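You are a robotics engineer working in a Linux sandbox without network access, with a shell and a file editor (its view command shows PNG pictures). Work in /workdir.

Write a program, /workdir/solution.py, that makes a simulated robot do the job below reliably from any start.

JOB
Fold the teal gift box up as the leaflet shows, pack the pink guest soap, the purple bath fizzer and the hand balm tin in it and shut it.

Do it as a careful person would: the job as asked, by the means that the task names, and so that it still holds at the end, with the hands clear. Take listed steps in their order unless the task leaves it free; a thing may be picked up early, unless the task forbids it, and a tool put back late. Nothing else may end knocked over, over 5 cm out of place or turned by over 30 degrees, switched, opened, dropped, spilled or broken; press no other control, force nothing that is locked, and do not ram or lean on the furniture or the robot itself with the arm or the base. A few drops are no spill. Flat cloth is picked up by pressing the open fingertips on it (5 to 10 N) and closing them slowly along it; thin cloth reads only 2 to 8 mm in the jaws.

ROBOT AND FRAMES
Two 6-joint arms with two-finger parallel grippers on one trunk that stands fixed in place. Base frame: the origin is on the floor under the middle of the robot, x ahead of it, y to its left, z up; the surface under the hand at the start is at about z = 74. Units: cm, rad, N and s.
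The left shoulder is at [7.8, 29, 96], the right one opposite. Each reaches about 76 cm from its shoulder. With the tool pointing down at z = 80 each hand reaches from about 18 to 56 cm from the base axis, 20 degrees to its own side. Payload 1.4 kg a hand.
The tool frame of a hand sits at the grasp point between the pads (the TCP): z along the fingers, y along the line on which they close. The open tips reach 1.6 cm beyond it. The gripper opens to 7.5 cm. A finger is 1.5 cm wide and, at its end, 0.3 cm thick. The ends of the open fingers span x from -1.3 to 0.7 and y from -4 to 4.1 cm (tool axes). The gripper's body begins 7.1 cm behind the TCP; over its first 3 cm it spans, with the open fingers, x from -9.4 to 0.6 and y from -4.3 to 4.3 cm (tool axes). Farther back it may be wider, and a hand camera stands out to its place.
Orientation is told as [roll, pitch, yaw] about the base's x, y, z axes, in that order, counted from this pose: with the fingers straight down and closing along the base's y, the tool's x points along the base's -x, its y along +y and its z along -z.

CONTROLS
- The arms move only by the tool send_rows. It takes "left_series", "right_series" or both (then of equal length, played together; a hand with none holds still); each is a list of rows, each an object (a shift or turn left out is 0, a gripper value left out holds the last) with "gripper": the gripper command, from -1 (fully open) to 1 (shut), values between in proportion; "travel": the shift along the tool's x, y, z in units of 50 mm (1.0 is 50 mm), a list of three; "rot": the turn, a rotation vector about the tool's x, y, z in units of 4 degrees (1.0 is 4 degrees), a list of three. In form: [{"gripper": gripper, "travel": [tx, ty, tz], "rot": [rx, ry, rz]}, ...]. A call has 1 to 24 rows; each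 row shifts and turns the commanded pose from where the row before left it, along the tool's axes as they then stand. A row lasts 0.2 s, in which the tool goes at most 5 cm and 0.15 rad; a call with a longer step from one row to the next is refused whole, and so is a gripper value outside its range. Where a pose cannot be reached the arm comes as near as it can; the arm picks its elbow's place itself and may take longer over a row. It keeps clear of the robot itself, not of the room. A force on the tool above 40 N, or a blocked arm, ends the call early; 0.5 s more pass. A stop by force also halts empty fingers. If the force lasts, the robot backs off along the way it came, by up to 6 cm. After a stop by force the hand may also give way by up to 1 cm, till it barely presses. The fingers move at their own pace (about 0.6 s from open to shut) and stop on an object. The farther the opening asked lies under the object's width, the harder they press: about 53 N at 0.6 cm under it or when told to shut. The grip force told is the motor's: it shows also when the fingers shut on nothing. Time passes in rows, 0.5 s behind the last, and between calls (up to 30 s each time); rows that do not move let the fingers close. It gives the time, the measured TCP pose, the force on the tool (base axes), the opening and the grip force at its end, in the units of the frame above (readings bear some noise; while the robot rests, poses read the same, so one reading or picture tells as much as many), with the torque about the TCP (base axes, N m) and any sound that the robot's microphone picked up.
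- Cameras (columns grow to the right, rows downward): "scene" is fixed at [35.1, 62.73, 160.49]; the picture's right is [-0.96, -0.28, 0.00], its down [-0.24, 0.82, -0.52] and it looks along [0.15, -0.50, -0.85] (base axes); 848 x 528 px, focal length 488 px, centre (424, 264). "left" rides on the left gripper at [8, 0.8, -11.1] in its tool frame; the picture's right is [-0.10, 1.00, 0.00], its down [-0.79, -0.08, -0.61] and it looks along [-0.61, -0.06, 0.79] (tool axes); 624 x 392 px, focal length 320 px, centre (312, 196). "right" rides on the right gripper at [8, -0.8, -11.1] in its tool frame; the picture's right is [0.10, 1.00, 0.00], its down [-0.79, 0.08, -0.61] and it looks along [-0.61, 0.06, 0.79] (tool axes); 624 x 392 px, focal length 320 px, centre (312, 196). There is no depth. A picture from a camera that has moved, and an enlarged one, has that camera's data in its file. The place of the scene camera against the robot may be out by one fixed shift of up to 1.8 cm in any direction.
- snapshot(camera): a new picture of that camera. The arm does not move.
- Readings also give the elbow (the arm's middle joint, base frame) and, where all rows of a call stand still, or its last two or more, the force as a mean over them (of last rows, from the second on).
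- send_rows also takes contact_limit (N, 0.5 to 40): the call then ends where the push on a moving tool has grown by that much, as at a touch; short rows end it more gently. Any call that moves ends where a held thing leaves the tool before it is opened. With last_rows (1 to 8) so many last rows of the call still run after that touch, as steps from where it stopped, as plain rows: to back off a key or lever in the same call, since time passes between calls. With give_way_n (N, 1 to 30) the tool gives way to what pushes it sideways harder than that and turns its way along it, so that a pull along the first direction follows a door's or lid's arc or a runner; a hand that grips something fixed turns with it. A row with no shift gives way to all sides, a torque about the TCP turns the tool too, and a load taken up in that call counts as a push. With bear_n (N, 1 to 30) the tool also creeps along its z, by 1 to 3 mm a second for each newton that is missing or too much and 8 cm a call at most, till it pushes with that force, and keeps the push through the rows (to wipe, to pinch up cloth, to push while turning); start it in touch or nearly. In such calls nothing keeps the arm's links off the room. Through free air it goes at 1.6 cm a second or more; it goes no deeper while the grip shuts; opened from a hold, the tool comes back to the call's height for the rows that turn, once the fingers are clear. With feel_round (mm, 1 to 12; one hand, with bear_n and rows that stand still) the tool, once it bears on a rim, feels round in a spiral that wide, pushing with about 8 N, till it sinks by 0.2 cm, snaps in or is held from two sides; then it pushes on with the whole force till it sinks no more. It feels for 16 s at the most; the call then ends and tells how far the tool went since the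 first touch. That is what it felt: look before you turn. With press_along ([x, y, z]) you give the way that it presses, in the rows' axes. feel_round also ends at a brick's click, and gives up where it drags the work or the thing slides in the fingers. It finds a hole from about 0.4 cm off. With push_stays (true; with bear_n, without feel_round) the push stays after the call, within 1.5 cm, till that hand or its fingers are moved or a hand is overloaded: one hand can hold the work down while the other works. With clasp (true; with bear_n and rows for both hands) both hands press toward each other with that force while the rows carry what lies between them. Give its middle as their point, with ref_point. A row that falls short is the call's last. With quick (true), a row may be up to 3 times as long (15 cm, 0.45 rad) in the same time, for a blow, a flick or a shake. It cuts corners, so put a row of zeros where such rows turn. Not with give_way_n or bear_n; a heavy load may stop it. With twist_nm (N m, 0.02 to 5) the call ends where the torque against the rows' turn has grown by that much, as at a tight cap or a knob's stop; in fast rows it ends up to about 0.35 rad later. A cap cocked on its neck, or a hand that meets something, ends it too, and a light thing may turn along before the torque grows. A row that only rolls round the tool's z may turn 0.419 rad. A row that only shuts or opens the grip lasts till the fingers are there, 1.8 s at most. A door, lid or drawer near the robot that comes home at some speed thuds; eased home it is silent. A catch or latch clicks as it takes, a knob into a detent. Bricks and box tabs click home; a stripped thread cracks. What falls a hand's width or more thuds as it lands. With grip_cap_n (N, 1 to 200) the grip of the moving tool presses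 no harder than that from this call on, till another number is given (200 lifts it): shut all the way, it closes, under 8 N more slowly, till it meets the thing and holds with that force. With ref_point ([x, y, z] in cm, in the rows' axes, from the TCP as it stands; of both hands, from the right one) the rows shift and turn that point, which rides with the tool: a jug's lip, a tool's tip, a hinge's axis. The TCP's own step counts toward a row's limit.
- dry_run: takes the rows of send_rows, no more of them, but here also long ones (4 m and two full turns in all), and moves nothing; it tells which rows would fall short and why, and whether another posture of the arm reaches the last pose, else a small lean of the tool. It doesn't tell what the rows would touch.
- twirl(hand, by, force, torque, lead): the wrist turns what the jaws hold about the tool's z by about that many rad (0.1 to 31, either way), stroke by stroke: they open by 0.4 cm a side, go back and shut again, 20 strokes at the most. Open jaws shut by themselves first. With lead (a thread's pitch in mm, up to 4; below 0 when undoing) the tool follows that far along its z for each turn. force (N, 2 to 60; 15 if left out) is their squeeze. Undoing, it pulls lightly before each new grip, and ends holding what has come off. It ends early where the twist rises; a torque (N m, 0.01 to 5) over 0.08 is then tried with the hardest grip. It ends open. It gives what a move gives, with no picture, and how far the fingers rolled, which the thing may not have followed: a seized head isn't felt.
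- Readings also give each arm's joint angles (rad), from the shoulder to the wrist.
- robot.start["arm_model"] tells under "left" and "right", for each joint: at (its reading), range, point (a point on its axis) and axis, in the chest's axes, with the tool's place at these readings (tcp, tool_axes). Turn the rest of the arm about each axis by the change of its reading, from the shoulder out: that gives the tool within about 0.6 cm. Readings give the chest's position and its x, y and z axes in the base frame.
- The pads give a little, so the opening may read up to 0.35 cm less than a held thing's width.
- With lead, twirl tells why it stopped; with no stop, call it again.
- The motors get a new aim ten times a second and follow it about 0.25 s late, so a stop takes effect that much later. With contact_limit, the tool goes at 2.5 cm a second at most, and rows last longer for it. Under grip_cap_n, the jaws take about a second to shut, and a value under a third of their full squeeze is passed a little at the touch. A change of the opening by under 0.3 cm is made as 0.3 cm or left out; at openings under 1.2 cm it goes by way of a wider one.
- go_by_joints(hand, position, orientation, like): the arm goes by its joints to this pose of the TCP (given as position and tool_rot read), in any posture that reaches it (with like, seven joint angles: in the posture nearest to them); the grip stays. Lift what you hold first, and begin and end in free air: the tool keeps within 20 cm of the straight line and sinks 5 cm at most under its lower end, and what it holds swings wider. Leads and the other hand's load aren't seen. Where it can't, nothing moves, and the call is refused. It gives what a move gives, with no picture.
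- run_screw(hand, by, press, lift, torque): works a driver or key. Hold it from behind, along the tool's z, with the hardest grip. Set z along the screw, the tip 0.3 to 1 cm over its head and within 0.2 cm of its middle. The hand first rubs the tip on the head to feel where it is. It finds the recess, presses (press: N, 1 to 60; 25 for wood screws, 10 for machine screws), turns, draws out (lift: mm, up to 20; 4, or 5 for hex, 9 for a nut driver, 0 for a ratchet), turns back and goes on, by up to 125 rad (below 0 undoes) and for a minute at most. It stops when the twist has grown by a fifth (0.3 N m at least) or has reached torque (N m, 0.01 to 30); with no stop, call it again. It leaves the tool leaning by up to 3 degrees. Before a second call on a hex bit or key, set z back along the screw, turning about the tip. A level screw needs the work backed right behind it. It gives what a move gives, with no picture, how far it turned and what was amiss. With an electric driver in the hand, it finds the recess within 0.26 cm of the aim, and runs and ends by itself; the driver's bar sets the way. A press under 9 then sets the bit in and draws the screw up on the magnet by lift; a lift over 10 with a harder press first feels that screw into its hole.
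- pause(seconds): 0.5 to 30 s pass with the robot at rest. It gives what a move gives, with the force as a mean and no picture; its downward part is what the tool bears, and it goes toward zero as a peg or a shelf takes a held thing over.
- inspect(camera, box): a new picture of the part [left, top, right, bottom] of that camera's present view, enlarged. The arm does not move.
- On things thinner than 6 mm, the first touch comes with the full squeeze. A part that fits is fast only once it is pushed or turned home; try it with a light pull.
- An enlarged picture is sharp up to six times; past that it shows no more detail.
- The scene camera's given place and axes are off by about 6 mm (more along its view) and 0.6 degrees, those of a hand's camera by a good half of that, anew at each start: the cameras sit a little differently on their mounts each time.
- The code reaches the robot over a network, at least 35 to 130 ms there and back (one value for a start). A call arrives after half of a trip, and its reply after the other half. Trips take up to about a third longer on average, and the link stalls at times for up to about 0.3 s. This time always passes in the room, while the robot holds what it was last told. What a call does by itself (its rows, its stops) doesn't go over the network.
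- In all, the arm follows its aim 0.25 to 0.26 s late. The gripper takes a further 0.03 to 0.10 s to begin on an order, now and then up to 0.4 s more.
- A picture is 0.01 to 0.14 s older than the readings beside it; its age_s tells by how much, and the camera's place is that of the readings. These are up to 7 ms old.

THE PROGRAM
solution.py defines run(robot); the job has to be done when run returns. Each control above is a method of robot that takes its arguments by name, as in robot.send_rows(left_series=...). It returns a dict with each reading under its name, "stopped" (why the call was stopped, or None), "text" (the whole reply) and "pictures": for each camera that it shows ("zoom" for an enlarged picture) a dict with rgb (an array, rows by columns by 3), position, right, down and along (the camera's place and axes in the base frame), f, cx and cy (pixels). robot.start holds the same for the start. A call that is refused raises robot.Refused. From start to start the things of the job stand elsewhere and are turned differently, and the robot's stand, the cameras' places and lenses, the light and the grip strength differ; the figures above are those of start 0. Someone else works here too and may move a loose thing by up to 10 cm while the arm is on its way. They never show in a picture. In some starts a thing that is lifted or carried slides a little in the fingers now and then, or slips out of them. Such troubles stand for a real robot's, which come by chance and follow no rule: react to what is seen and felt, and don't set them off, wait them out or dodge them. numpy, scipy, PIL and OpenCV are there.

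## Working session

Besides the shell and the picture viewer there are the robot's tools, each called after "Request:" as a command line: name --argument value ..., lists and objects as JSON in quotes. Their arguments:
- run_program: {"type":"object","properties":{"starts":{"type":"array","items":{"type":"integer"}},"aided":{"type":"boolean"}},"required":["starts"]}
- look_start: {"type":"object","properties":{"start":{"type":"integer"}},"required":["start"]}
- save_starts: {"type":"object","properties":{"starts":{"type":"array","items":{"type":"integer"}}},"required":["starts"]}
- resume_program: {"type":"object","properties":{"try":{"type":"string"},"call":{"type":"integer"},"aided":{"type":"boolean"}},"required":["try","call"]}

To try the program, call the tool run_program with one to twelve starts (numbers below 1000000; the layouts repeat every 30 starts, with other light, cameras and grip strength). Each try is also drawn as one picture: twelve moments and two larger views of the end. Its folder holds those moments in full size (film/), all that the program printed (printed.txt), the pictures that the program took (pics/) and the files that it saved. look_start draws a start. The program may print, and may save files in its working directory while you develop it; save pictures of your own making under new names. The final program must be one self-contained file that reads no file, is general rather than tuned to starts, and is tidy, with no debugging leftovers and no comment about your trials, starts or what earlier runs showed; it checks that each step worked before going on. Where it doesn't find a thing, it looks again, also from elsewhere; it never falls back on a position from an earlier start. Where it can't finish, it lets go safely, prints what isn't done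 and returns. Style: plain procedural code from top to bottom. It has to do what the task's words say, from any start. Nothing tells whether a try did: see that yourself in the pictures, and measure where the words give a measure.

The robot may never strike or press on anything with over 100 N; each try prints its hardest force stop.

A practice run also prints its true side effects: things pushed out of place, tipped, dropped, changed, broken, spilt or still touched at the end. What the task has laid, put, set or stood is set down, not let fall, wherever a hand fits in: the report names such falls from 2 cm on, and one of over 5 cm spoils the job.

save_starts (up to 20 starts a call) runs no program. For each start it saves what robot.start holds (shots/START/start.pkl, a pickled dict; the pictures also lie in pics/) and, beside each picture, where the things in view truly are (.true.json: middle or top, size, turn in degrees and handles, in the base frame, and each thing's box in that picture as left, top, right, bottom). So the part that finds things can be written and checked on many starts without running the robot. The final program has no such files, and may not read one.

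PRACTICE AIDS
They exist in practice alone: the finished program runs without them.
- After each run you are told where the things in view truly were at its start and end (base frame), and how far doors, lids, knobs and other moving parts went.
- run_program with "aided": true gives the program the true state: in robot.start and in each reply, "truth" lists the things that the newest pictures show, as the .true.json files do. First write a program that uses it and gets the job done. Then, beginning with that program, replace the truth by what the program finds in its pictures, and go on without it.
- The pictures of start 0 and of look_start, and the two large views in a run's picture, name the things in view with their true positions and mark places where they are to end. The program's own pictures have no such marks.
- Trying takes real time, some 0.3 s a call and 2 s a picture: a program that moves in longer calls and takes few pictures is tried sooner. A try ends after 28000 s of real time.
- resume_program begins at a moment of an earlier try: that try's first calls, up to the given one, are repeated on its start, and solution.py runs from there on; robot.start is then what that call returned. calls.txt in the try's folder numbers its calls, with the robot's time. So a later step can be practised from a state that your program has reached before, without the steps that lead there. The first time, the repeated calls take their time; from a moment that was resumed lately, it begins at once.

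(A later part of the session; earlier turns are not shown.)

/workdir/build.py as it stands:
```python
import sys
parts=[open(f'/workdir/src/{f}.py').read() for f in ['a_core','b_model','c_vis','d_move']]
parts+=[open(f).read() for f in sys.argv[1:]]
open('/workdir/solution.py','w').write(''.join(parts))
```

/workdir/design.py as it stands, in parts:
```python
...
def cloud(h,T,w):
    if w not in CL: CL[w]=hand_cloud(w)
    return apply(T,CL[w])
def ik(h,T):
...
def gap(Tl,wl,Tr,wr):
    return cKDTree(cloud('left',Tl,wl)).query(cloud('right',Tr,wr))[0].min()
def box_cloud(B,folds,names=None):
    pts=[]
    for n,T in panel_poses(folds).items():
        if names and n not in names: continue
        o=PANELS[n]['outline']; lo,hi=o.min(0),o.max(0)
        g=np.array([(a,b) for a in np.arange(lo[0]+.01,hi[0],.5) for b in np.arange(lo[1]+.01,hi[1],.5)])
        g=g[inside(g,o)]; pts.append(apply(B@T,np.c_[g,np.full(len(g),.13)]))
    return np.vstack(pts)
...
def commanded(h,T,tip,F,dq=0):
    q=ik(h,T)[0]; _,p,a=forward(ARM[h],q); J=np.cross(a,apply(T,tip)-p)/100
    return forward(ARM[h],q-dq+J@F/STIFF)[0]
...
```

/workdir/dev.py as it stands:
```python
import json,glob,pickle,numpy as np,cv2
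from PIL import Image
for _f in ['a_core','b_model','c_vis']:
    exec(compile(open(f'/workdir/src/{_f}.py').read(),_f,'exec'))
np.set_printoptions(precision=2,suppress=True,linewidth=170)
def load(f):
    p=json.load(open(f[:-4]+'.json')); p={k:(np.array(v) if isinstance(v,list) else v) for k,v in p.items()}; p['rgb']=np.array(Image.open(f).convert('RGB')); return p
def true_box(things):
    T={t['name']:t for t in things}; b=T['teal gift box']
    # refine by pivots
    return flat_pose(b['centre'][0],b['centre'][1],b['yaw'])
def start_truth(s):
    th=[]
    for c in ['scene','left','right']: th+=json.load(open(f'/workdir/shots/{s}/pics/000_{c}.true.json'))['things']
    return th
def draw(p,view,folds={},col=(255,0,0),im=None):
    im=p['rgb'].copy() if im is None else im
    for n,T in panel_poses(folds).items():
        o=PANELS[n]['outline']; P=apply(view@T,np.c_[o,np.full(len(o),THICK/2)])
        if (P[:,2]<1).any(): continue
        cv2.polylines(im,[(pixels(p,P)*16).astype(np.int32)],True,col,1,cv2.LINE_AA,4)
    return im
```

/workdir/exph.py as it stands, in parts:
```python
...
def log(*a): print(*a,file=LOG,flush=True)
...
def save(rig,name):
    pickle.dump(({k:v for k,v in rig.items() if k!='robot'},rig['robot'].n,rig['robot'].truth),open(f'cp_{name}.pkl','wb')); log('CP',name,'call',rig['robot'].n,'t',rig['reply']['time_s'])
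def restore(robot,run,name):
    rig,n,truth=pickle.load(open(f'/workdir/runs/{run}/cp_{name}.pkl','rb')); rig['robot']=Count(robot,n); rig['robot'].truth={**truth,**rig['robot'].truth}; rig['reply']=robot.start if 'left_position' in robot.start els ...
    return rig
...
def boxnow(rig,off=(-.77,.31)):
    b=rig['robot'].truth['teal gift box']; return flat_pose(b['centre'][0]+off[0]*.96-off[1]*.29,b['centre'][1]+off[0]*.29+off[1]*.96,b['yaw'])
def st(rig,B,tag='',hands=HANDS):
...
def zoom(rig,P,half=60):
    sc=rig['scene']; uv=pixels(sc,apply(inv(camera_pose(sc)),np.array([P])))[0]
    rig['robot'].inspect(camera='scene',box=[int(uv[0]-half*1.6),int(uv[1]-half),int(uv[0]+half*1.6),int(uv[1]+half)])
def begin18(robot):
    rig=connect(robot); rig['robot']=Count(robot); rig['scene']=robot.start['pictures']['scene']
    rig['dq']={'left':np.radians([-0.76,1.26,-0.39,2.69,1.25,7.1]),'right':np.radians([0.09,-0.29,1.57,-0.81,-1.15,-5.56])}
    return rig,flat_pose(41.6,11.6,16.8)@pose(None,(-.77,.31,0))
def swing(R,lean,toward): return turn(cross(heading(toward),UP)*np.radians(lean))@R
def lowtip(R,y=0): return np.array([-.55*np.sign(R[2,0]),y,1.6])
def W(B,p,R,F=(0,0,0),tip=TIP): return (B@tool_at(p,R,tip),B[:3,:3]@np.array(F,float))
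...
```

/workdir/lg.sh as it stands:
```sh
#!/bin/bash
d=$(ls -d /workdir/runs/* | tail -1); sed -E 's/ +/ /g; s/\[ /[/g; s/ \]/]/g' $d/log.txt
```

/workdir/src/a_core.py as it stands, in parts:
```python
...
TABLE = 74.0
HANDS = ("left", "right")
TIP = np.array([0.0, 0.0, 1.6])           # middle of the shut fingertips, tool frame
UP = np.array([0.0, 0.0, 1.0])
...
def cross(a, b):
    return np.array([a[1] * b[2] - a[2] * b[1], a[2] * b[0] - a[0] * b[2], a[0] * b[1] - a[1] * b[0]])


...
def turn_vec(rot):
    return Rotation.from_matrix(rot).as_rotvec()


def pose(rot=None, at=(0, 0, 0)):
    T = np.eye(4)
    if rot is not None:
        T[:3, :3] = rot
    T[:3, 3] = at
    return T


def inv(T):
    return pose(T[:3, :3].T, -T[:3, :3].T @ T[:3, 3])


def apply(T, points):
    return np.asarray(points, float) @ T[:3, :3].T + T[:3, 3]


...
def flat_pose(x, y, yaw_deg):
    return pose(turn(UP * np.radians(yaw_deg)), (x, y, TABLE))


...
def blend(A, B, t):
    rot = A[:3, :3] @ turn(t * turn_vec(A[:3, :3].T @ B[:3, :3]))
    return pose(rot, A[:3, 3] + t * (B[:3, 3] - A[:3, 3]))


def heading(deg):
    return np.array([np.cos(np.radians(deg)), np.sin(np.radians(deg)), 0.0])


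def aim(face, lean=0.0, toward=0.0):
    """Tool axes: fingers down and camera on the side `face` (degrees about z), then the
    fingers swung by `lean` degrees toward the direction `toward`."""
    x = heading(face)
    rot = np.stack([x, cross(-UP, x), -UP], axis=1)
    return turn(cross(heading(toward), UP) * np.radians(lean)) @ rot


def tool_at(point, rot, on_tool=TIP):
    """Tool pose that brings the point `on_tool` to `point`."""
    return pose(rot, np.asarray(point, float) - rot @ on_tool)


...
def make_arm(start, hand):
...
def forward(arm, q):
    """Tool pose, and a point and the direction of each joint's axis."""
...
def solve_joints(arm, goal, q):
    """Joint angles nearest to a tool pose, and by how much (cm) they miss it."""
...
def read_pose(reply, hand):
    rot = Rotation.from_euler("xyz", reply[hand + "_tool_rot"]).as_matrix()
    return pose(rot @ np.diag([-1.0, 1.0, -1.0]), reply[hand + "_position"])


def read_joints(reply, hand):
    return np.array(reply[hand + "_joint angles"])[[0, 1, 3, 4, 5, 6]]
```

```bash
cd /workdir && cat > src/d_move.py <<'EOF'


# ---------------------------------------------------------------- moving

STIFFNESS = np.array([80.0, 80, 80, 10, 10, 10])          # of the joints' control, N m per rad
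FLEX = np.radians([0.15, 0.08, 0.03, 0.7, 0.6, 0.4])      # beyond the motors, rad per N m
FRICTION = np.array([0.4, 0.7, 0.7, 0.06, 0.06, 0.06])    # N m
NO_PUSH = np.zeros(3)


def connect(robot):
    start = robot.start
    rig = {"robot": robot, "reply": start,
           "arm": {h: make_arm(start, h) for h in HANDS},
           "command": {h: read_pose(start, h) for h in HANDS},
           "width": {h: start[h + "_grip_width"] for h in HANDS},
           "dq": {h: np.zeros(6) for h in HANDS}, "aim": {}, "tip": {h: TIP for h in HANDS}}
    return rig


def motor_torque(rig, hand):
    q = read_joints(rig["reply"], hand)
    return STIFFNESS * (solve_joints(rig["arm"][hand], rig["command"][hand], q)[0] - q)


def joints(rig, hand):
    """The true joint angles."""
    return read_joints(rig["reply"], hand) + rig["dq"][hand] - FLEX * motor_torque(rig, hand)


def actual(rig, hand):
    arm, reply = rig["arm"][hand], rig["reply"]
    return forward(arm, joints(rig, hand))[0] @ inv(forward(arm, read_joints(reply, hand))[0]) @ read_pose(reply, hand)


def levers(arm, q, tip):
    """Joint torques (N m) per newton at the fingertips."""
    T, points, axes = forward(arm, q)
    return np.cross(axes, apply(T, tip) - points) / 100


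def felt(rig, hand):
    """The force that the fingertips exert, from how far the joints lag behind their command."""
    lever = levers(rig["arm"][hand], read_joints(rig["reply"], hand), rig["tip"][hand])
    return np.linalg.lstsq(lever / FRICTION[:, None], motor_torque(rig, hand) / FRICTION, rcond=None)[0]


def aimed(rig, hand):
    return rig["aim"].get(hand) or (actual(rig, hand), NO_PUSH, rig["width"][hand])


def command_for(rig, hand, q, push):
    """The pose to command so that the arm stands at the true joint angles q and exerts the force `push`."""
    arm = rig["arm"][hand]
    return forward(arm, q - rig["dq"][hand] + levers(arm, q, rig["tip"][hand]) @ push * (1 / STIFFNESS + FLEX))[0]


def rows_between(A, B, step=4.9, twist=0.145):
    d = inv(A) @ B
    return max(1, int(np.ceil(max(np.linalg.norm(d[:3, 3]) / step, np.linalg.norm(turn_vec(d[:3, :3])) / twist) - 1e-6)))


def send(rig, commands, **options):
    """Plays equally long lists of (commanded pose, opening) for one or both hands."""
    rows = {h: [] for h in commands}
    for goals in zip(*commands.values()):
        count = max(rows_between(rig["command"][h], goal) for h, (goal, _) in zip(commands, goals))
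        for hand, (goal, width) in zip(commands, goals):
            first = rig["command"][hand]
            for t in (np.arange(count) + 1) / count:
                step = inv(rig["command"][hand]) @ blend(first, goal, t)
                rig["command"][hand], rig["width"][hand] = blend(first, goal, t), width
                rows[hand].append({"travel": (step[:3, 3] / 5).tolist(), "gripper": float(np.clip(1 - width / 3.75, -1, 1)),
                                   "rot": (np.degrees(turn_vec(step[:3, :3])) / 4).tolist()})
    for first in range(0, len(rows[hand]), 24):
        rig["reply"] = rig["robot"].send_rows(**{h + "_series": r[first:first + 24] for h, r in rows.items()}, **options)
        if rig["reply"]["stopped"] or "short" in rig["reply"]["text"]:
            log("  STOP", rig["reply"]["time_s"], rig["reply"]["stopped"], [l[:200] for l in rig["reply"]["text"].split("\n") if "short" in l])
            for hand in commands:
                rig["command"][hand] = read_pose(rig["reply"], hand)
                rig["aim"].pop(hand, None)
            return False
    return True


def glide(rig, paths, step=2.5, **options):
    """Moves through waypoints (tool pose, force to exert, opening or None), `step` cm a row."""
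    commands = {h: [] for h in paths}
    last = {h: aimed(rig, h) for h in paths}
    q = {h: joints(rig, h) for h in paths}
    for k in range(max(len(p) for p in paths.values())):
        goals = {h: p[min(k, len(p) - 1)] for h, p in paths.items()}
        goals = {h: (T, push, last[h][2] if width is None else width) for h, (T, push, width) in goals.items()}
        count = max(max(rows_between(last[h][0], goals[h][0], step, min(0.13, 0.08 * step + 0.03)),
                        int(np.ceil(np.linalg.norm(goals[h][1] - last[h][1]) / (4 * step)))) for h in paths)
        for h in paths:
            (A, push_a, width_a), (B, push_b, width_b) = last[h], goals[h]
            for t in (np.arange(count) + 1) / count:
                q[h], miss = solve_joints(rig["arm"][h], blend(A, B, t), q[h])
                if miss > 0.3 and t == 1: log("  MISS", h, round(miss, 1), q[h])
                commands[h].append((command_for(rig, h, q[h], push_a + t * (push_b - push_a)), width_a + t * (width_b - width_a)))
        last = goals
    rig["aim"].update(last)
    return send(rig, commands, **options)
EOF
python3 - <<'EOF'
s=open('/workdir/exph.py').read()
s=s[:s.index('def W(')]+'''def W(B,p,R,F=(0,0,0),tip=TIP,w=None): return (B@tool_at(p,R,tip),B[:3,:3]@np.array(F,float),w)
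def P(T,w=None): return (T,NO_PUSH,w)
def tipnow(rig,B,h): return apply(inv(B)@actual(rig,h),rig['tip'][h])
def best_joints(arm,T,q0):
    best=None
    for roll in (q0[5],-1.4,0,1.4):
        q,miss=solve_joints(arm,T,np.r_[q0[:5],roll])
        if best is None or miss<best[1]-.05: best=(q,miss)
        if miss<.05: break
    return best
def transit(rig,goals,z=11):
    paths={}
    for h,(T,_,w) in goals.items():
        arm=rig['arm'][h]; A=actual(rig,h); A1=A.copy(); A1[2,3]=max(A[2,3],TABLE+z+1.6); T1=T.copy(); T1[2,3]=max(T[2,3],TABLE+z+1.6)
        qa=solve_joints(arm,A1,joints(rig,h))[0]; qb=best_joints(arm,T1,qa)[0]
        paths[h]=[P(A),P(forward(arm,qa)[0])]+[P(forward(arm,qa+t*(qb-qa))[0],w) for t in (.25,.5,.75,1)]+[P(T)]
    glide(rig,paths,3.5)
def away(rig,h):
    s=1 if h=='left' else -1
    transit(rig,{h:P(tool_at((36,s*30,92),aim(180,15,0)))})
def hold(rig,B,h,at,R,n=20,z=.3,zt=11):
    tip=rig['tip'][h]=lowtip(R)
    transit(rig,{h:W(B,(*at,z+1.5),R,tip=tip,w=0)},zt)
    glide(rig,{h:[W(B,(*at,z),R,tip=tip),W(B,(*at,z),R,(0,0,-n),tip)]},.8); st(rig,B,'press',[h])
def lift(rig,B,h,name,c,out,L,R,w=7.5,push=6,pre=1,lift_n=1.0,r=4.1,w1=2.5):
    o=heading(out); c=np.array([*c,.13]); s=np.sign(R[:,1]@o)
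    tip=rig['tip'][h]=lowtip(R,w/2*s)
    V=lambda p,F=(0,0,0),w=w: W(B,p,R,F,lowtip(R,w/2*s),w)
    transit(rig,{h:V(c+o*(L+1.8)+UP*1.5)})
    for k in range(pre+1):
        glide(rig,{h:[V(c+o*(L+1.8)+UP*.7),V(c+o*(L+1.8)-UP*.4),V(c+o*(L+1.8)-UP*.4,(0,0,-3))]},1)
        z0=tipnow(rig,B,h)[2]; st(rig,B,f'land el{joints(rig,h)[2]:.2f}',[h])
        p=c+o*(L-2.6); p[2]=z0
        glide(rig,{h:[V(p,-2.5*UP)]},.8); p=tipnow(rig,B,h); st(rig,B,'slide',[h])
        glide(rig,{h:[V(p,-push*o-1.5*UP)]},.8); p=tipnow(rig,B,h); cc=p-o*L; st(rig,B,'in',[h])
        def way(a):
            t=np.radians(a); d=o*np.cos(t)+UP*np.sin(t); n=UP*np.cos(t)-o*np.sin(t); k=np.clip((a-35)/45,0,1)
            return V(cc+d*(L+k*(r-L)),n*lift_n*min(1.3+a*.31,5.5-k*2)-d*push*np.clip((60-a)/40,0,1),w+k*(w1-w))
        if k<pre:
            glide(rig,{h:[way(3)]},.4); st(rig,B,'pre',[h])
            glide(rig,{h:[V(tipnow(rig,B,h)+o)]},.4); st(rig,B,'off',[h])
    for aa in ((5,10),(15,20),(30,35),(50,60,70,80)):
        glide(rig,{h:[way(a) for a in aa]},.5)
        if aa[-1]==80: rig['tip'][h]=lowtip(R,w1/2*s)
        st(rig,B,f'up{aa[-1]}',[h])
    return cc+UP*.13
def arc(rig,B,h,c,o,w,r,R,a0,a1,f0,f1,step=1.0):
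    path=[]
    for a in np.linspace(a0,a1,int(abs(a1-a0)/12)+2)[1:]:
        t=np.radians(a); d=o*np.cos(t)+w*np.sin(t); n=w*np.cos(t)-o*np.sin(t)
        path.append(W(B,c+d*r-n*.13,R,n*(f0+(f1-f0)*(a-a0)/(a1-a0)),rig['tip'][h]))
    glide(rig,{h:path},step)
    p=tipnow(rig,B,h)-c
    st(rig,B,f'arc{a1} at{np.degrees(np.arctan2(p@w,p@o))%360:.0f} r{np.hypot(p@w,p@o):.1f}',[h])
'''
open('/workdir/exph.py','w').write(s)
EOF
cat > exp.py <<'EOF'

def run(robot):
    rig,B=begin18(robot)
    glide(rig,{'left':[W(B,(12,14,14),aim(110,20,300),w=7.5)],'right':[W(B,(-3,-10,14),aim(240,20,40),w=0)]},4)
    rig['robot'].snapshot(camera='scene')
    hold(rig,B,'right',(-2,1),swing(aim(270,20,90),30,0))
    h='left'; R=swing(aim(90,25,270),10,180); o=heading(0)
    c=lift(rig,B,h,'side+',(9.65,3),0,5.25,R)
    log('c',c); save(rig,'far80')
    a=80; f=3.5
    for top in (95,110,120,130,140):
        arc(rig,B,h,c,o,UP,4.1,R,a,top,f,3.5)
        if top in (120,140): zoom(rig,apply(B,(9,3,2)))
        a=top-55; f=0
        arc(rig,B,h,c,o,UP,4.1,R,top,a,3.5,0)
EOF
python3 build.py exph.py exp.py
```

```text
(no output)
```

Request:
run_program --starts '[18]' --aided true

```text
start 18: the program ran to its end; ended at 45 s after 29 calls; force stops 0; side effects: wb box is still touched; wb box right side is still touched; picture: runs/024_start18/film.png
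truly, at the start (base frame, cm): teal gift box middle [41.6, 11.6, 74.1], turned 17.0 degrees; pink guest soap middle [29.4, -14.4, 75.2], turned -113.0 degrees; teal gift box inside top [41.5, 11.8, 74.3], turned 17.0 degrees; purple bath fizzer middle [48.6, -14.2, 75.1], turned 37.0 degrees; hand balm tin middle [52.4, -26.2, 75.0], turned 71.0 degrees; teal gift box left side middle [29.8, 8.0, 74.1], turned to 0.0 degrees (shut 90.0, open 0.0); teal gift box left front ear middle [32.9, -2.3, 74.1], turned to -0.0 degrees (shut 90.0, open 0.0); teal gift box left back ear middle [26.7, 18.3, 74.1], turned to 0.0 degrees (shut 90.0, open 0.0); teal gift box front wall middle [44.7, 1.2, 74.1], turned to -0.0 degrees (shut 90.0, open 0.0); teal gift box back wall middle [38.4, 22.0, 74.1], turned to -0.0 degrees (shut 90.0, open 0.0); teal gift box wall top middle [45.6, -1.6, 74.1], turned to -0.0 degrees (shut 90.0, open 0.0); teal gift box left lid wing middle [24.5, 28.9, 74.1], turned to 0.0 degrees (shut 90.0, open 0.0); teal gift box inner wall middle [46.4, -4.4, 74.1], turned to -0.0 degrees (shut 90.0, open 0.0); teal gift box lid middle [35.4, 31.8, 74.1], turned to 0.0 degrees (shut 90.0, open 0.0); teal gift box right side middle [53.3, 15.2, 74.1], turned to 0.0 degrees (shut 90.0, open 0.0); teal gift box right front ear middle [56.5, 4.9, 74.1], turned to -0.0 degrees (shut 90.0, open 0.0)
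truly, at the end (base frame, cm): teal gift box middle [41.5, 11.6, 74.1], turned 17.0 degrees; pink guest soap middle [29.4, -14.4, 75.2], turned -113.0 degrees; teal gift box inside top [41.5, 11.8, 74.3], turned 17.0 degrees; purple bath fizzer middle [48.6, -14.2, 75.1], turned 37.0 degrees; hand balm tin middle [52.4, -26.2, 75.0], turned 71.0 degrees; teal gift box right side middle [51.2, 14.6, 76.8], turned to 80.9 degrees (shut 90.0, open 0.0); teal gift box right back ear middle [48.0, 24.8, 76.8], turned to -0.6 degrees (shut 90.0, open 0.0); teal gift box left side middle [29.7, 8.0, 74.1], turned to 0.0 degrees (shut 90.0, open 0.0); teal gift box back wall middle [38.4, 22.0, 74.1], turned to 0.0 degrees (shut 90.0, open 0.0); teal gift box front wall middle [44.7, 1.3, 74.1], turned to -0.0 degrees (shut 90.0, open 0.0); teal gift box left back ear middle [26.6, 18.3, 74.2], turned to 0.0 degrees (shut 90.0, open 0.0); teal gift box right front ear middle [54.3, 4.3, 76.8], turned to -0.6 degrees (shut 90.0, open 0.0); teal gift box left front ear middle [32.9, -2.3, 74.2], turned to -0.0 degrees (shut 90.0, open 0.0); teal gift box wall top middle [45.6, -1.6, 74.2], turned to -0.0 degrees (shut 90.0, open 0.0); teal gift box inner wall middle [46.4, -4.4, 74.2], turned to -0.0 degrees (shut 90.0, open 0.0); teal gift box right lid wing middle [46.0, 35.4, 74.2], turned to -0.0 degrees (shut 90.0, open 0.0)
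truly, parts that move: teal gift box left side turns from 90 (shut) to 0 (open) degrees: 0 at the start, 0 to 0 on the way, 0 at the end; teal gift box left front ear turns from 90 (shut) to 0 (open) degrees: -0 at the start, -0 to -0 on the way, -0 at the end; teal gift box left back ear turns from 90 (shut) to 0 (open) degrees: 0 at the start, 0 to 0 on the way, 0 at the end; teal gift box front wall turns from 90 (shut) to 0 (open) degrees: -0 at the start, -0 to -0 on the way, -0 at the end; teal gift box back wall turns from 90 (shut) to 0 (open) degrees: -0 at the start, -0 to -0 on the way, 0 at the end; teal gift box wall top turns from 90 (shut) to 0 (open) degrees: -0 at the start, -0 to -0 on the way, -0 at the end; teal gift box left lid wing turns from 90 (shut) to 0 (open) degrees: 0 at the start, 0 to 0 on the way, 0 at the end; teal gift box inner wall turns from 90 (shut) to 0 (open) degrees: -0 at the start, -0 to -0 on the way, -0 at the end
```

```bash
cd /workdir && ./lg.sh
```

```text
9 press R[-2.13 1.29 0.74] F[0.6 -0.3 -21.7] box[-0. 0.] 0 t0 
13 land el1.10 L[16.47 3.32 -0.49] F[0.4 -0.6 -2.8] box[-0. 0.] 0 t0 
15 slide L[14.83 3.17 -0.44] F[-2.6 -0. -0.8] box[-0. 0.] 0 t0 
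16 in L[15.06 3.06 -0.4] F[-6.5 0.3 -1.2] box[-0.1 0.] 0 t0 
17 pre L[15.04 3.13 -0.09] F[-6.6 0.5 2.1] box[-0.1 0.] 0 t0 side+=3.6
19 off L[16.25 2.94 0.18] F[-0.3 0. -0.2] box[-0.1 0.] 0 t0 side+=1.2
20 land el1.11 L[16.36 3.21 -0.55] F[0.1 -0.1 -2.3] box[-0.1 0.] 0 t0 
22 slide L[14.79 3.01 -0.43] F[-2.3 0.2 -0.9] box[-0.1 0.] 0 t0 
24 in L[15.01 2.92 -0.41] F[-6.7 0.5 -0.7] box[-0.1 0.] 0 t0 
25 up10 L[14.94 2.96 0.39] F[-7.3 0.8 3.9] box[-0.1 0.] 0 t0 side+=10.2
26 up20 L[14.87 2.92 1.31] F[-8.1 0.8 3.6] box[-0.1 0.] 0 t0 side+=19.8
27 up35 L[14.22 2.93 2.6] F[-6.6 0.6 2.4] box[-0.1 0.] 0 t0 side+=35.1
29 up80 L[11.17 2.87 3.91] F[-4. 0.1 -0.2] box[-0.1 0.] 0 t0 side+=74.0
c [9.76 2.92 -0.28]
CP far80 call 17 t 28.7
30 arc95 at86 r4.3 L[10.06 2.86 3.98] F[-3.8 0.1 -1.] box[-0.1 0.] 0 t0 side+=86.2
31 arc40 at38 r4.5 L[13.32 2.96 2.5] F[-0.6 -0.3 -0.1] box[-0.1 0.] 0 t0 side+=46.8
33 arc110 at96 r4.2 L[9.28 2.61 3.93] F[-3.6 0.5 -2.4] box[-0.1 0.] 0 t0 side+=97.4
35 arc55 at50 r4.4 L[12.62 2.69 3.12] F[-0.8 0.3 0.7] box[-0.1 0.] 0 t0 side+=57.1
36 arc120 at116 r4.3 L[7.89 2.55 3.6] F[-2.9 0.3 -2.2] box[-0.1 0.] 0 t0 side+=115.6
38 arc65 at61 r4.2 L[11.78 2.84 3.44] F[-0.7 0.2 0.6] box[-0.1 0.] 0 t0 side+=66.8
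40 arc130 at126 r4.0 L[7.41 2.63 3.] F[-2.7 0.3 -2.1] box[-0.1 0.] 0 t0 side+=125.2
41 arc75 at69 r4.4 L[11.33 2.81 3.8] F[-0.8 -0. 0.1] box[-0.1 0.] 0 t0 side+=72.4
43 arc140 at136 r4.0 L[6.89 2.73 2.53] F[-2.3 0.3 -2.5] box[-0.1 0.] 0 t0 side+=134.5 fe+=-0.6 be+=-0.6
45 arc85 at81 r4.3 L[10.46 2.75 4.] F[-0.4 0.1 0.1] box[-0.1 0.] 0 t0 side+=80.9
```

```bash
cd /workdir && sed -i 's/FLEX = np.radians(\[0.15, 0.08, 0.03, 0.7, 0.6, 0.4\])/FLEX = np.radians([0.15, 0.05, 0.02, 0.6, 0.55, 0.4])/' src/d_move.py && cat >> design.py <<'EOF'
def check(B,folds,hands,skip=()):
    """hands: {h:(p,R,tip,w,F)} in the box frame"""
    s=''; C={}; A={}
    bc=box_cloud(B,folds); bc=bc[bc[:,2]>TABLE+.6]; tree=cKDTree(bc) if len(bc) else None
    for h,(p,R,tip,w,F) in hands.items():
        T=B@tool_at(p,R,tip); q,miss,marg=ik(h,T); marg[2]=9
        C[h]=(commanded(h,T,tip,B[:3,:3]@np.array(F,float)),w); A[h]=(T,w)
        c=cloud(h,T,w); far=np.linalg.norm(c-apply(T,tip),axis=1)>2.5
        low=c[(c[:,2]<90)&(c[:,2]>78)]
        s+=f"{h[0]}:el{q[2]:.1f} m{marg.min():.1f}j{marg.argmin()} x{low[:,0].min():.0f} z{c[far,2].min()-74:.1f} b{tree.query(c[far])[0].min() if tree else 9:.1f}{' MISS' if miss>.1 else ''} "
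    if len(hands)==2: s+=f"gap{gap(*C['left'],*C['right']):.1f}/{gap(*A['left'],*A['right']):.1f}"
    return s
def holder(p,R,n=20): return ((*p,.3),R,lowtip(R),0,(0,0,-n))
def folder(c,out,L,R,a,w,F,r=None):
    o=heading(out); t=np.radians(a); d=o*np.cos(t)+UP*np.sin(t); n=UP*np.cos(t)-o*np.sin(t)
    return (np.array([*c,.13])+d*(r or L),R,lowtip(R,w/2*np.sign(R[:,1]@o)),w,n*F[0]-d*F[1])
EOF
cat > t.py <<'EOF'
from design import *
B=flat_pose(41.6,11.6,16.8)@pose(None,(-.77,.31,0))
R=swing(aim(270,30,90),10,0)
for ph,Rh in (((2,2),swing(aim(90,30,270),15,180)),((2,2),swing(aim(90,35,270),20,180)),((3,3),swing(aim(90,35,270),10,180))):
  for a,w,F,r in ((0,7.5,(0,0),7),(15,7.5,(5,6),5.25),(80,2.5,(3.5,0),4.1),(140,2.5,(3.5,0),4.1)):
    print(a,check(B,{'side+':85,'side-':a},{'left':holder(ph,Rh),'right':folder((-9.65,-3),180,5.25,R,a,w,F,r)}))
EOF
python3 t.py
```

```text
0 l:el1.7 m1.0j3 x38 z2.3 b2.4 r:el2.1 m1.2j5 x22 z1.4 b18.8 gap8.9/10.6
15 l:el1.7 m1.0j3 x38 z2.3 b2.4 r:el2.0 m1.1j5 x24 z2.8 b2.2 gap1.1/8.6
80 l:el1.7 m1.0j3 x38 z2.3 b2.4 r:el1.9 m1.1j5 x26 z4.6 b1.1 gap4.5/7.9
140 l:el1.7 m1.0j3 x38 z2.3 b2.4 r:el1.7 m1.1j5 x29 z3.2 b1.5 gap2.9/3.9
0 l:el1.7 m0.8j4 x38 z2.3 b1.7 r:el2.1 m1.2j5 x22 z1.4 b18.8 gap10.5/11.6
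15 l:el1.7 m0.8j4 x38 z2.3 b1.7 r:el2.0 m1.1j5 x24 z2.8 b2.2 gap2.5/9.7
80 l:el1.7 m0.8j4 x38 z2.3 b1.7 r:el1.9 m1.1j5 x26 z4.6 b1.1 gap6.2/9.3
140 l:el1.7 m0.8j4 x38 z2.3 b1.7 r:el1.7 m1.1j5 x29 z3.2 b1.5 gap4.6/5.3
0 l:el1.9 m0.9j4 x37 z2.4 b2.2 r:el2.1 m1.2j5 x22 z1.4 b18.8 gap8.7/10.9
15 l:el1.9 m0.9j4 x37 z2.4 b2.2 r:el2.0 m1.1j5 x24 z2.8 b2.2 gap2.8/9.0
80 l:el1.9 m0.9j4 x37 z2.4 b2.2 r:el1.9 m1.1j5 x26 z4.6 b1.1 gap5.0/8.2
140 l:el1.9 m0.9j4 x37 z2.4 b2.2 r:el1.7 m1.1j5 x29 z3.2 b1.5 gap3.8/4.2
```

```bash
cd /workdir && cat > t.py <<'EOF'
from design import *
B=flat_pose(41.6,11.6,16.8)@pose(None,(-.77,.31,0))
R=swing(aim(270,30,90),15,0)
H={'left':holder((2,2),swing(aim(90,35,270),20,180))}
for a,w,F,r in ((0,4,(0,0),7),(15,4,(5,6),5.25),(80,2.5,(3.5,0),4.1),(140,2.5,(3.5,0),4.1)):
    print(a,check(B,{'side+':85,'side-':a},{**H,'right':folder((-9.65,-3),180,5.25,R,a,w,F,r)}))
# ears
def ear(s,e,a,R,r=4.5,z=2.5,f=1):
    c=np.array([s*9.65,e*7.9,z]); t=np.radians(a); o=np.array([0,e,0.]); w=np.array([-s,0,0.])
    d=o*np.cos(t)+w*np.sin(t); n=w*np.cos(t)-o*np.sin(t)
    return (c+d*r-n*.7,R,TIP,0,n*f)
for e,h,R in ((-1,'right',swing(aim(180,20,0),15,90)),(-1,'right',aim(270,20,90)),(1,'left',swing(aim(180,20,0),15,270)),(1,'left',aim(90,20,270))):
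  H={'left':holder((0,4),aim(90,35,270),8)} if e<0 else {'right':holder((0,-4),aim(270,35,90),8)}
  for s in (1,-1):
    n=('front' if e<0 else 'back')+' ear'+'+-'[s<0]
    print(n,R[:,0].round(1))
    for a in (-15,90,135): print('  ',a,check(B,{'side+':85,'side-':85,n:max(a,0)},{**H,h:ear(s,e,a,R)}))
EOF
python3 t.py
```

```text
0 l:el1.7 m0.8j4 x38 z2.3 b1.7 r:el2.2 m1.2j5 x19 z1.1 b22.3 gap14.2/15.1
15 l:el1.7 m0.8j4 x38 z2.3 b1.7 r:el2.1 m1.2j5 x21 z2.5 b2.0 gap5.7/13.4
80 l:el1.7 m0.8j4 x38 z2.3 b1.7 r:el2.0 m1.1j5 x25 z4.8 b1.1 gap6.3/10.2
140 l:el1.7 m0.8j4 x38 z2.3 b1.7 r:el1.8 m1.1j5 x28 z3.4 b1.5 gap5.2/6.3
front ear+ [-0.9  0.1 -0.3]
   -15 l:el2.2 m1.0j4 x33 z2.5 b6.2 r:el0.3 m0.6j3 x42 z4.3 b0.2 gap12.7/11.4
   90 l:el2.2 m1.0j4 x33 z2.5 b6.2 r:el1.1 m1.0j3 x35 z4.3 b0.8 gap7.5/6.6
   135 l:el2.2 m1.0j4 x33 z2.5 b6.2 r:el1.0 m0.9j3 x34 z4.3 b0.3 gap4.7/3.2
front ear- [-0.9  0.1 -0.3]
   -15 l:el2.2 m1.0j4 x33 z2.5 b6.2 r:el2.2 m1.4j3 x20 z4.3 b0.4 gap13.0/11.6
   90 l:el2.2 m1.0j4 x33 z2.5 b6.2 r:el1.8 m1.3j3 x25 z4.3 b0.7 gap8.2/7.2
   135 l:el2.2 m1.0j4 x33 z2.5 b6.2 r:el1.8 m1.3j3 x23 z4.3 b0.3 gap5.3/4.1
front ear+ [-0.  -0.9 -0.3]
   -15 l:el2.2 m1.0j4 x33 z2.5 b6.2 r:el0.6 m0.5j3 x49 z4.6 b0.8 MISS gap8.9/7.6
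   90 l:el2.2 m1.0j4 x33 z2.5 b6.2 r:el0.4 m0.3j3 x42 z4.6 b0.1 gap4.3/2.3
   135 l:el2.2 m1.0j4 x33 z2.5 b6.2 r:el0.5 m0.4j3 x42 z4.6 b0.4 MISS gap2.1/0.2
front ear- [-0.  -0.9 -0.3]
   -15 l:el2.2 m1.0j4 x33 z2.5 b6.2 r:el1.9 m0.9j5 x27 z4.6 b0.8 gap8.3/7.6
   90 l:el2.2 m1.0j4 x33 z2.5 b6.2 r:el1.5 m0.8j3 x33 z4.6 b0.3 gap4.0/2.3
   135 l:el2.2 m1.0j4 x33 z2.5 b6.2 r:el1.4 m0.9j3 x31 z4.6 b0.6 gap1.1/0.2
back ear+ [-0.9 -0.1 -0.3]
   -15 r:el1.2 m0.9j3 x37 z2.5 b6.2 l:el1.9 m1.3j3 x33 z4.3 b0.3 gap12.8/11.4
   90 r:el1.2 m0.9j3 x37 z2.5 b6.2 l:el2.2 m1.4j3 x28 z4.3 b0.8 gap8.1/6.6
   135 r:el1.2 m0.9j3 x37 z2.5 b6.2 l:el2.1 m1.4j3 x30 z4.3 b0.2 gap5.3/3.2
back ear- [-0.9 -0.1 -0.3]
   -15 r:el1.2 m0.9j3 x37 z2.5 b6.2 l:el2.8 m1.4j5 x11 z4.3 b0.4 gap13.1/11.6
   90 r:el1.2 m0.9j3 x37 z2.5 b6.2 l:el2.6 m1.4j5 x18 z4.3 b0.7 gap8.4/7.2
   135 r:el1.2 m0.9j3 x37 z2.5 b6.2 l:el2.5 m1.3j5 x18 z4.3 b0.3 gap5.7/4.1
back ear+ [ 0.   0.9 -0.3]
   -15 r:el1.2 m0.9j3 x37 z2.5 b6.2 l:el1.6 m0.8j5 x42 z4.6 b1.0 gap10.0/7.6
   90 r:el1.2 m0.9j3 x37 z2.5 b6.2 l:el1.9 m1.0j5 x37 z4.6 b0.3 gap5.1/2.3
   135 r:el1.2 m0.9j3 x37 z2.5 b6.2 l:el1.8 m1.0j3 x39 z4.6 b0.6 gap2.4/0.2
back ear- [ 0.   0.9 -0.3]
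   -15 r:el1.2 m0.9j3 x37 z2.5 b6.2 l:el2.6 m1.2j5 x20 z4.6 b0.8 gap8.4/7.6
   90 r:el1.2 m0.9j3 x37 z2.5 b6.2 l:el2.3 m1.2j5 x27 z4.6 b0.3 gap4.6/2.3
   135 r:el1.2 m0.9j3 x37 z2.5 b6.2 l:el2.3 m1.3j5 x27 z4.6 b0.5 gap1.8/0.2
```

```bash
cd /workdir && cat >> exph.py <<'EOF'
def overbend(rig,B,h,c,out,R,top):
    o=heading(out)
    arc(rig,B,h,c,o,UP,4.1,R,80,top,3.5,3.5)
    arc(rig,B,h,c,o,UP,4.1,R,top,top-75,3.5,0)
def ear(rig,B,h,s,e,R,tops,r=3.8,z=3.2,f=.8):
    rig['tip'][h]=TIP
    c=np.array([s*9.65,e*7.9,z]); o=np.array([0,e,0.]); w=np.array([-s,0,0.])
    at=lambda a,F=0: W(B,c+r*(o*np.cos(np.radians(a))+w*np.sin(np.radians(a))),R,F*(w*np.cos(np.radians(a))-o*np.sin(np.radians(a))),w=0)
    transit(rig,{h:at(-50)},9); a=-50
    for top in tops:
        glide(rig,{h:[at(x,f*(x>0)) for x in np.linspace(a,top,8)]},1.2)
        p=tipnow(rig,B,h)-c; st(rig,B,f'ear{top} at{np.degrees(np.arctan2(p@w,p@o)):.0f} r{np.hypot(p@w,p@o):.1f}',[h]); a=top-75
        glide(rig,{h:[at(x) for x in np.linspace(top,a,5)]},1.2); st(rig,B,'  rest',[])
EOF
cat > exp.py <<'EOF'

def run(robot):
    rig=restore(robot,'024_start18','far80'); B=boxnow(rig)
    overbend(rig,B,'left',np.array([9.76,2.92,-.28]),0,swing(aim(90,25,270),10,180),143)
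    away(rig,'right')
    hold(rig,B,'left',(2,2),swing(aim(90,35,270),20,180))
    R=swing(aim(270,30,90),15,0)
    c=lift(rig,B,'right','side-',(-9.65,-3),180,5.25,R,w=4)
    overbend(rig,B,'right',c,180,R,143); save(rig,'sides')
    hold(rig,B,'left',(0,4),aim(90,35,270),8)
    ear(rig,B,'right',-1,-1,swing(aim(180,20,0),15,90),(40,70,90,110,125))
    rig['robot'].snapshot(camera='scene'); zoom(rig,apply(B,(0,0,2)),90)
EOF
python3 build.py exph.py exp.py
```

```text
(no output)
```

Request:
resume_program --try "024_start18" --call 17 --aided true

```text
start 18: the program ran to its end; ended at 104 s after 36 calls; force stops 0; side effects: wb box is still touched; picture: runs/025_start18/film.png
truly, at the start (base frame, cm): teal gift box middle [41.6, 11.6, 74.1], turned 17.0 degrees; pink guest soap middle [29.4, -14.4, 75.2], turned -113.0 degrees; teal gift box inside top [41.5, 11.8, 74.3], turned 17.0 degrees; purple bath fizzer middle [48.6, -14.2, 75.1], turned 37.0 degrees; hand balm tin middle [52.4, -26.2, 75.0], turned 71.0 degrees; teal gift box left side middle [29.8, 8.0, 74.1], turned to 0.0 degrees (shut 90.0, open 0.0); teal gift box left front ear middle [32.9, -2.3, 74.1], turned to -0.0 degrees (shut 90.0, open 0.0); teal gift box left back ear middle [26.7, 18.3, 74.1], turned to 0.0 degrees (shut 90.0, open 0.0); teal gift box front wall middle [44.7, 1.2, 74.1], turned to -0.0 degrees (shut 90.0, open 0.0); teal gift box back wall middle [38.4, 22.0, 74.1], turned to -0.0 degrees (shut 90.0, open 0.0); teal gift box wall top middle [45.6, -1.6, 74.1], turned to -0.0 degrees (shut 90.0, open 0.0); teal gift box left lid wing middle [24.5, 28.9, 74.1], turned to 0.0 degrees (shut 90.0, open 0.0); teal gift box inner wall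 middle [46.4, -4.4, 74.1], turned to -0.0 degrees (shut 90.0, open 0.0); teal gift box lid middle [35.4, 31.8, 74.1], turned to 0.0 degrees (shut 90.0, open 0.0); teal gift box right side middle [53.3, 15.2, 74.1], turned to 0.0 degrees (shut 90.0, open 0.0); teal gift box right front ear middle [56.5, 4.9, 74.1], turned to -0.0 degrees (shut 90.0, open 0.0)
truly, at the end (base frame, cm): teal gift box middle [41.1, 11.6, 74.1], turned 17.0 degrees; pink guest soap middle [29.4, -14.4, 75.2], turned -113.0 degrees; teal gift box inside top [41.0, 11.7, 74.3], turned 17.0 degrees; purple bath fizzer middle [48.6, -14.2, 75.1], turned 37.0 degrees; hand balm tin middle [52.4, -26.2, 75.0], turned 71.0 degrees; teal gift box back wall middle [38.0, 21.9, 74.1], turned to 0.0 degrees (shut 90.0, open 0.0); teal gift box left front ear middle [32.4, -2.3, 74.2], turned to 0.0 degrees (shut 90.0, open 0.0); teal gift box front wall middle [44.2, 1.2, 74.2], turned to 0.0 degrees (shut 90.0, open 0.0); teal gift box wall top middle [45.1, -1.7, 74.2], turned to -0.0 degrees (shut 90.0, open 0.0); teal gift box inner wall middle [45.9, -4.5, 74.2], turned to -0.0 degrees (shut 90.0, open 0.0); teal gift box right side middle [51.3, 14.6, 76.6], turned to 68.3 degrees (shut 90.0, open 0.0); teal gift box right back ear middle [48.2, 24.9, 76.6], turned to -0.8 degrees (shut 90.0, open 0.0); teal gift box left side middle [29.3, 8.0, 74.1], turned to 0.0 degrees (shut 90.0, open 0.0); teal gift box left back ear middle [26.2, 18.3, 74.2], turned to 0.0 degrees (shut 90.0, open 0.0); teal gift box lid middle [35.0, 31.8, 74.1], turned to -0.0 degrees (shut 90.0, open 0.0); teal gift box right front ear middle [54.4, 4.3, 76.6], turned to -0.9 degrees (shut 90.0, open 0.0)
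truly, parts that move: teal gift box left side turns from 90 (shut) to 0 (open) degrees: 0 at the start, 0 to 10 on the way, 0 at the end; teal gift box left front ear turns from 90 (shut) to 0 (open) degrees: -0 at the start, -0 to -0 on the way, 0 at the end; teal gift box left back ear turns from 90 (shut) to 0 (open) degrees: 0 at the start, 0 to 0 on the way, 0 at the end; teal gift box front wall turns from 90 (shut) to 0 (open) degrees: -0 at the start, -0 to -0 on the way, 0 at the end; teal gift box back wall turns from 90 (shut) to 0 (open) degrees: -0 at the start, -0 to -0 on the way, 0 at the end; teal gift box wall top turns from 90 (shut) to 0 (open) degrees: -0 at the start, -0 to -0 on the way, -0 at the end; teal gift box left lid wing turns from 90 (shut) to 0 (open) degrees: 0 at the start, 0 to 0 on the way, 0 at the end; teal gift box inner wall turns from 90 (shut) to 0 (open) degrees: -0 at the start, -0 to -0 on the way, -0 at the end
```

```bash
cd /workdir && ./lg.sh
```

```text
30 arc143 at134 r4.0 L[6.94 2.8 2.6] F[-2. -0.2 -4.] box[0. 0.] -0 t0 side+=134.6 fe+=-0.7 be+=-0.7
32 arc68 at65 r4.3 L[11.55 2.88 3.6] F[-0.3 -0.1 -0.] box[0. 0.] -0 t0 side+=71.1
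44 press L[1.9 2.27 -0.2] F[1.3 -0.5 -18.7] box[-0.5 0.1] -0 t0 side+=68.3
50 land el2.22 R[-16.67 -3.05 0.03] F[0.9 1.3 -6.] box[-0.5 0.1] -0 t0 
52 slide R[-16.83 -3.09 -0.11] F[6. 1.6 -9.8] box[-0.5 0.1] -0 t0 
54 in R[-15.14 -3.18 0.06] F[3.2 -0.7 1.7] box[-0.5 0.1] -0 t0 side-=0.6
55 pre R[-15.2 -3.25 0.34] F[5.8 -0.1 1.9] box[-0.4 0.] -0 t0 side-=4.8
57 off R[-16.21 -3.11 0.29] F[0.2 -0.1 0.3] box[-0.4 0.] -0 t0 side-=0.8
58 land el2.22 R[-16.64 -3.03 0.03] F[1. 1.2 -6.1] box[-0.4 0.] -0 t0 
60 slide R[-16.77 -3.09 -0.11] F[5.9 1.7 -9.6] box[-0.4 0.] -0 t0 
62 in R[-15.12 -3.17 0.14] F[3.5 -0.4 0.8] box[-0.4 0.1] -0 t0 side-=1.2
63 up10 R[-15.12 -3.24 0.85] F[5.5 -0.7 5.1] box[-0.4 0.1] -0 t0 side-=10.0
64 up20 R[-8.07 -1.49 6.58] F[2.5 1.1 -1.9] box[-0.4 0.1] -0 t0 side-=-0.0
65 up35 R[-8.35 -1.87 6.53] F[-1.2 -1. 2.] box[-0.4 0.1] -0 t0 
68 up80 R[-7.46 -2.52 6.24] F[0. 0.2 -1.1] box[-0.4 0.1] -0 t0 
70 arc143 at149 r4.6 R[-5.95 -3.78 2.66] F[0.3 0.4 -1.2] box[-0.4 0.1] -0 t0 
71 arc68 at63 r4.0 R[-11.67 -3.36 3.82] F[-0.2 -0.2 0.8] box[-0.4 0.1] -0 t0 
CP sides call 38 t 71.4
76 press L[-0.4 4.11 0.08] F[0.4 0.1 -6.8] box[-0.4 0.1] -0 t0 
83 ear40 at50 r4.0 R[-6.6 -10.43 3.76] F[0.1 0.4 -1.] box[-0.4 0.1] -0 t0 
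86 rest box[-0.4 0.1] -0 t0 
88 ear70 at79 r4.0 R[-5.7 -8.67 3.85] F[0.2 0.4 -1.6] box[-0.4 0.1] -0 t0 
90 rest box[-0.4 0.1] -0 t0 
92 ear90 at100 r3.8 R[-5.94 -7.22 3.66] F[-0.3 -0.2 -0.5] box[-0.4 0.1] -0 t0 
95 rest box[-0.4 0.1] -0 t0 
97 ear110 at120 r3.8 R[-6.33 -5.96 3.51] F[-0.1 -0.3 -0.8] box[-0.4 0.1] -0 t0 
99 rest box[-0.4 0.1] -0 t0 
102 ear125 at135 r4.0 R[-6.84 -5.08 3.48] F[-0.1 -0.2 -0.5] box[-0.4 0.1] -0 t0 
104 rest box[-0.4 0.1] -0 t0 
```

```bash
cd /workdir && python3 - <<'EOF'
s=open('/workdir/exph.py').read()
s=s.replace("""        p=c+o*(L-2.6); p[2]=z0
        glide(rig,{h:[V(p,-2.5*UP)]},.8); p=tipnow(rig,B,h); st(rig,B,'slide',[h])
        glide(rig,{h:[V(p,-push*o-1.5*UP)]},.8); p=tipnow(rig,B,h); cc=p-o*L; st(rig,B,'in',[h])""","""        p=c+o*(L-1.2); p[2]=z0
        glide(rig,{h:[V(tipnow(rig,B,h),-2.5*UP-2*o),V(p,-2.5*UP-2.5*o)]},.8); p=tipnow(rig,B,h); st(rig,B,'slide',[h])
        glide(rig,{h:[V(p,-push*o-2*UP)]},.8); p=tipnow(rig,B,h); cc=p-o*L; st(rig,B,'in',[h])""")
s=s.replace("w=7.5,push=6,","w=7.5,push=8,")
open('/workdir/exph.py','w').write(s)
EOF
cat > exp.py <<'EOF'

def run(robot):
    rig=restore(robot,'024_start18','far80'); B=boxnow(rig)
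    c=np.array([9.76,2.92,-.28]); R=swing(aim(90,25,270),10,180); o=heading(0); h='left'; a=80
    for top,f,wait in ((143,3.5,0),(150,7,0),(150,7,0),(143,3.5,25)):
        arc(rig,B,h,c,o,UP,4.1,R,a,top,3.5 if a==80 else 0,f)
        if wait: rig['reply']=rig['robot'].pause(seconds=wait); st(rig,B,'wait',[h])
        arc(rig,B,h,c,o,UP,4.1,R,top,45,3.5,0); a=45
    rig['reply']=rig['robot'].pause(seconds=20); st(rig,B,'wait',[h])
    away(rig,'right')
    hold(rig,B,'left',(2,2),swing(aim(90,35,270),20,180))
    R=swing(aim(270,30,90),15,0); B=boxnow(rig)
    c=lift(rig,B,'right','side-',(-9.65,-3),180,5.25,R,w=4)
    overbend(rig,B,'right',c,180,R,143); save(rig,'sides')
    hold(rig,B,'left',(0,4),aim(90,35,270),8)
    rig['robot'].snapshot(camera='scene'); zoom(rig,apply(B,(0,0,2)),90)
EOF
python3 build.py exph.py exp.py
```

```text
(no output)
```

Request:
resume_program --try "024_start18" --call 17 --aided true

```text
start 18: the program ran to its end; ended at 136 s after 33 calls; force stops 0; side effects: wb box is still touched; picture: runs/026_start18/film.png
truly, at the start (base frame, cm): teal gift box middle [41.6, 11.6, 74.1], turned 17.0 degrees; pink guest soap middle [29.4, -14.4, 75.2], turned -113.0 degrees; teal gift box inside top [41.5, 11.8, 74.3], turned 17.0 degrees; purple bath fizzer middle [48.6, -14.2, 75.1], turned 37.0 degrees; hand balm tin middle [52.4, -26.2, 75.0], turned 71.0 degrees; teal gift box left side middle [29.8, 8.0, 74.1], turned to 0.0 degrees (shut 90.0, open 0.0); teal gift box left front ear middle [32.9, -2.3, 74.1], turned to -0.0 degrees (shut 90.0, open 0.0); teal gift box left back ear middle [26.7, 18.3, 74.1], turned to 0.0 degrees (shut 90.0, open 0.0); teal gift box front wall middle [44.7,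 1.2, 74.1], turned to -0.0 degrees (shut 90.0, open 0.0); teal gift box back wall middle [38.4, 22.0, 74.1], turned to -0.0 degrees (shut 90.0, open 0.0); teal gift box wall top middle [45.6, -1.6, 74.1], turned to -0.0 degrees (shut 90.0, open 0.0); teal gift box left lid wing middle [24.5, 28.9, 74.1], turned to 0.0 degrees (shut 90.0, open 0.0); teal gift box inner wall middle [46.4, -4.4, 74.1], turned to -0.0 degrees (shut 90.0, open 0.0); teal gift box lid middle [35.4, 31.8, 74.1], turned to 0.0 degrees (shut 90.0, open 0.0); teal gift box right side middle [53.3, 15.2, 74.1], turned to 0.0 degrees (shut 90.0, open 0.0); teal gift box right front ear middle [56.5, 4.9, 74.1], turned to -0.0 degrees (shut 90.0, open 0.0)
truly, at the end (base frame, cm): teal gift box middle [41.8, 11.7, 74.1], turned 18.0 degrees; pink guest soap middle [29.4, -14.4, 75.2], turned -113.0 degrees; teal gift box inside top [41.8, 11.9, 74.3], turned 18.0 degrees; purple bath fizzer middle [48.6, -14.2, 75.1], turned 37.0 degrees; hand balm tin middle [52.4, -26.2, 75.0], turned 71.0 degrees; teal gift box back wall middle [38.5, 22.1, 74.1], turned to 0.0 degrees (shut 90.0, open 0.0); teal gift box left side middle [30.1, 8.0, 74.2], turned to 0.7 degrees (shut 90.0, open 0.0); teal gift box left front ear middle [33.3, -2.2, 74.2], turned to 0.0 degrees (shut 90.0, open 0.0); teal gift box right side middle [51.5, 14.8, 76.8], turned to 78.3 degrees (shut 90.0, open 0.0); teal gift box right back ear middle [48.3, 25.1, 76.7], turned to -1.3 degrees (shut 90.0, open 0.0); teal gift box left back ear middle [26.8, 18.3, 74.2], turned to 0.0 degrees (shut 90.0, open 0.0); teal gift box front wall middle [45.1, 1.4, 74.2], turned to 0.0 degrees (shut 90.0, open 0.0); teal gift box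 wall top middle [46.0, -1.4, 74.2], turned to -0.0 degrees (shut 90.0, open 0.0); teal gift box lid middle [35.4, 31.9, 74.1], turned to -0.0 degrees (shut 90.0, open 0.0); teal gift box inner wall middle [46.9, -4.2, 74.2], turned to -0.0 degrees (shut 90.0, open 0.0); teal gift box right front ear middle [54.8, 4.6, 76.7], turned to -1.3 degrees (shut 90.0, open 0.0)
truly, parts that move: teal gift box left side turns from 90 (shut) to 0 (open) degrees: 0 at the start, 0 to 2.1 on the way, 0.7 at the end; teal gift box left front ear turns from 90 (shut) to 0 (open) degrees: -0 at the start, -0 to -0 on the way, 0 at the end; teal gift box left back ear turns from 90 (shut) to 0 (open) degrees: 0 at the start, 0 to 0 on the way, 0 at the end; teal gift box front wall turns from 90 (shut) to 0 (open) degrees: -0 at the start, -0 to -0 on the way, 0 at the end; teal gift box back wall turns from 90 (shut) to 0 (open) degrees: -0 at the start, -0 to -0 on the way, 0 at the end; teal gift box wall top turns from 90 (shut) to 0 (open) degrees: -0 at the start, -0 to -0 on the way, -0 at the end; teal gift box left lid wing turns from 90 (shut) to 0 (open) degrees: 0 at the start, 0 to 0 on the way, 0 at the end; teal gift box inner wall turns from 90 (shut) to 0 (open) degrees: -0 at the start, -0 to -0 on the way, -0 at the end
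```

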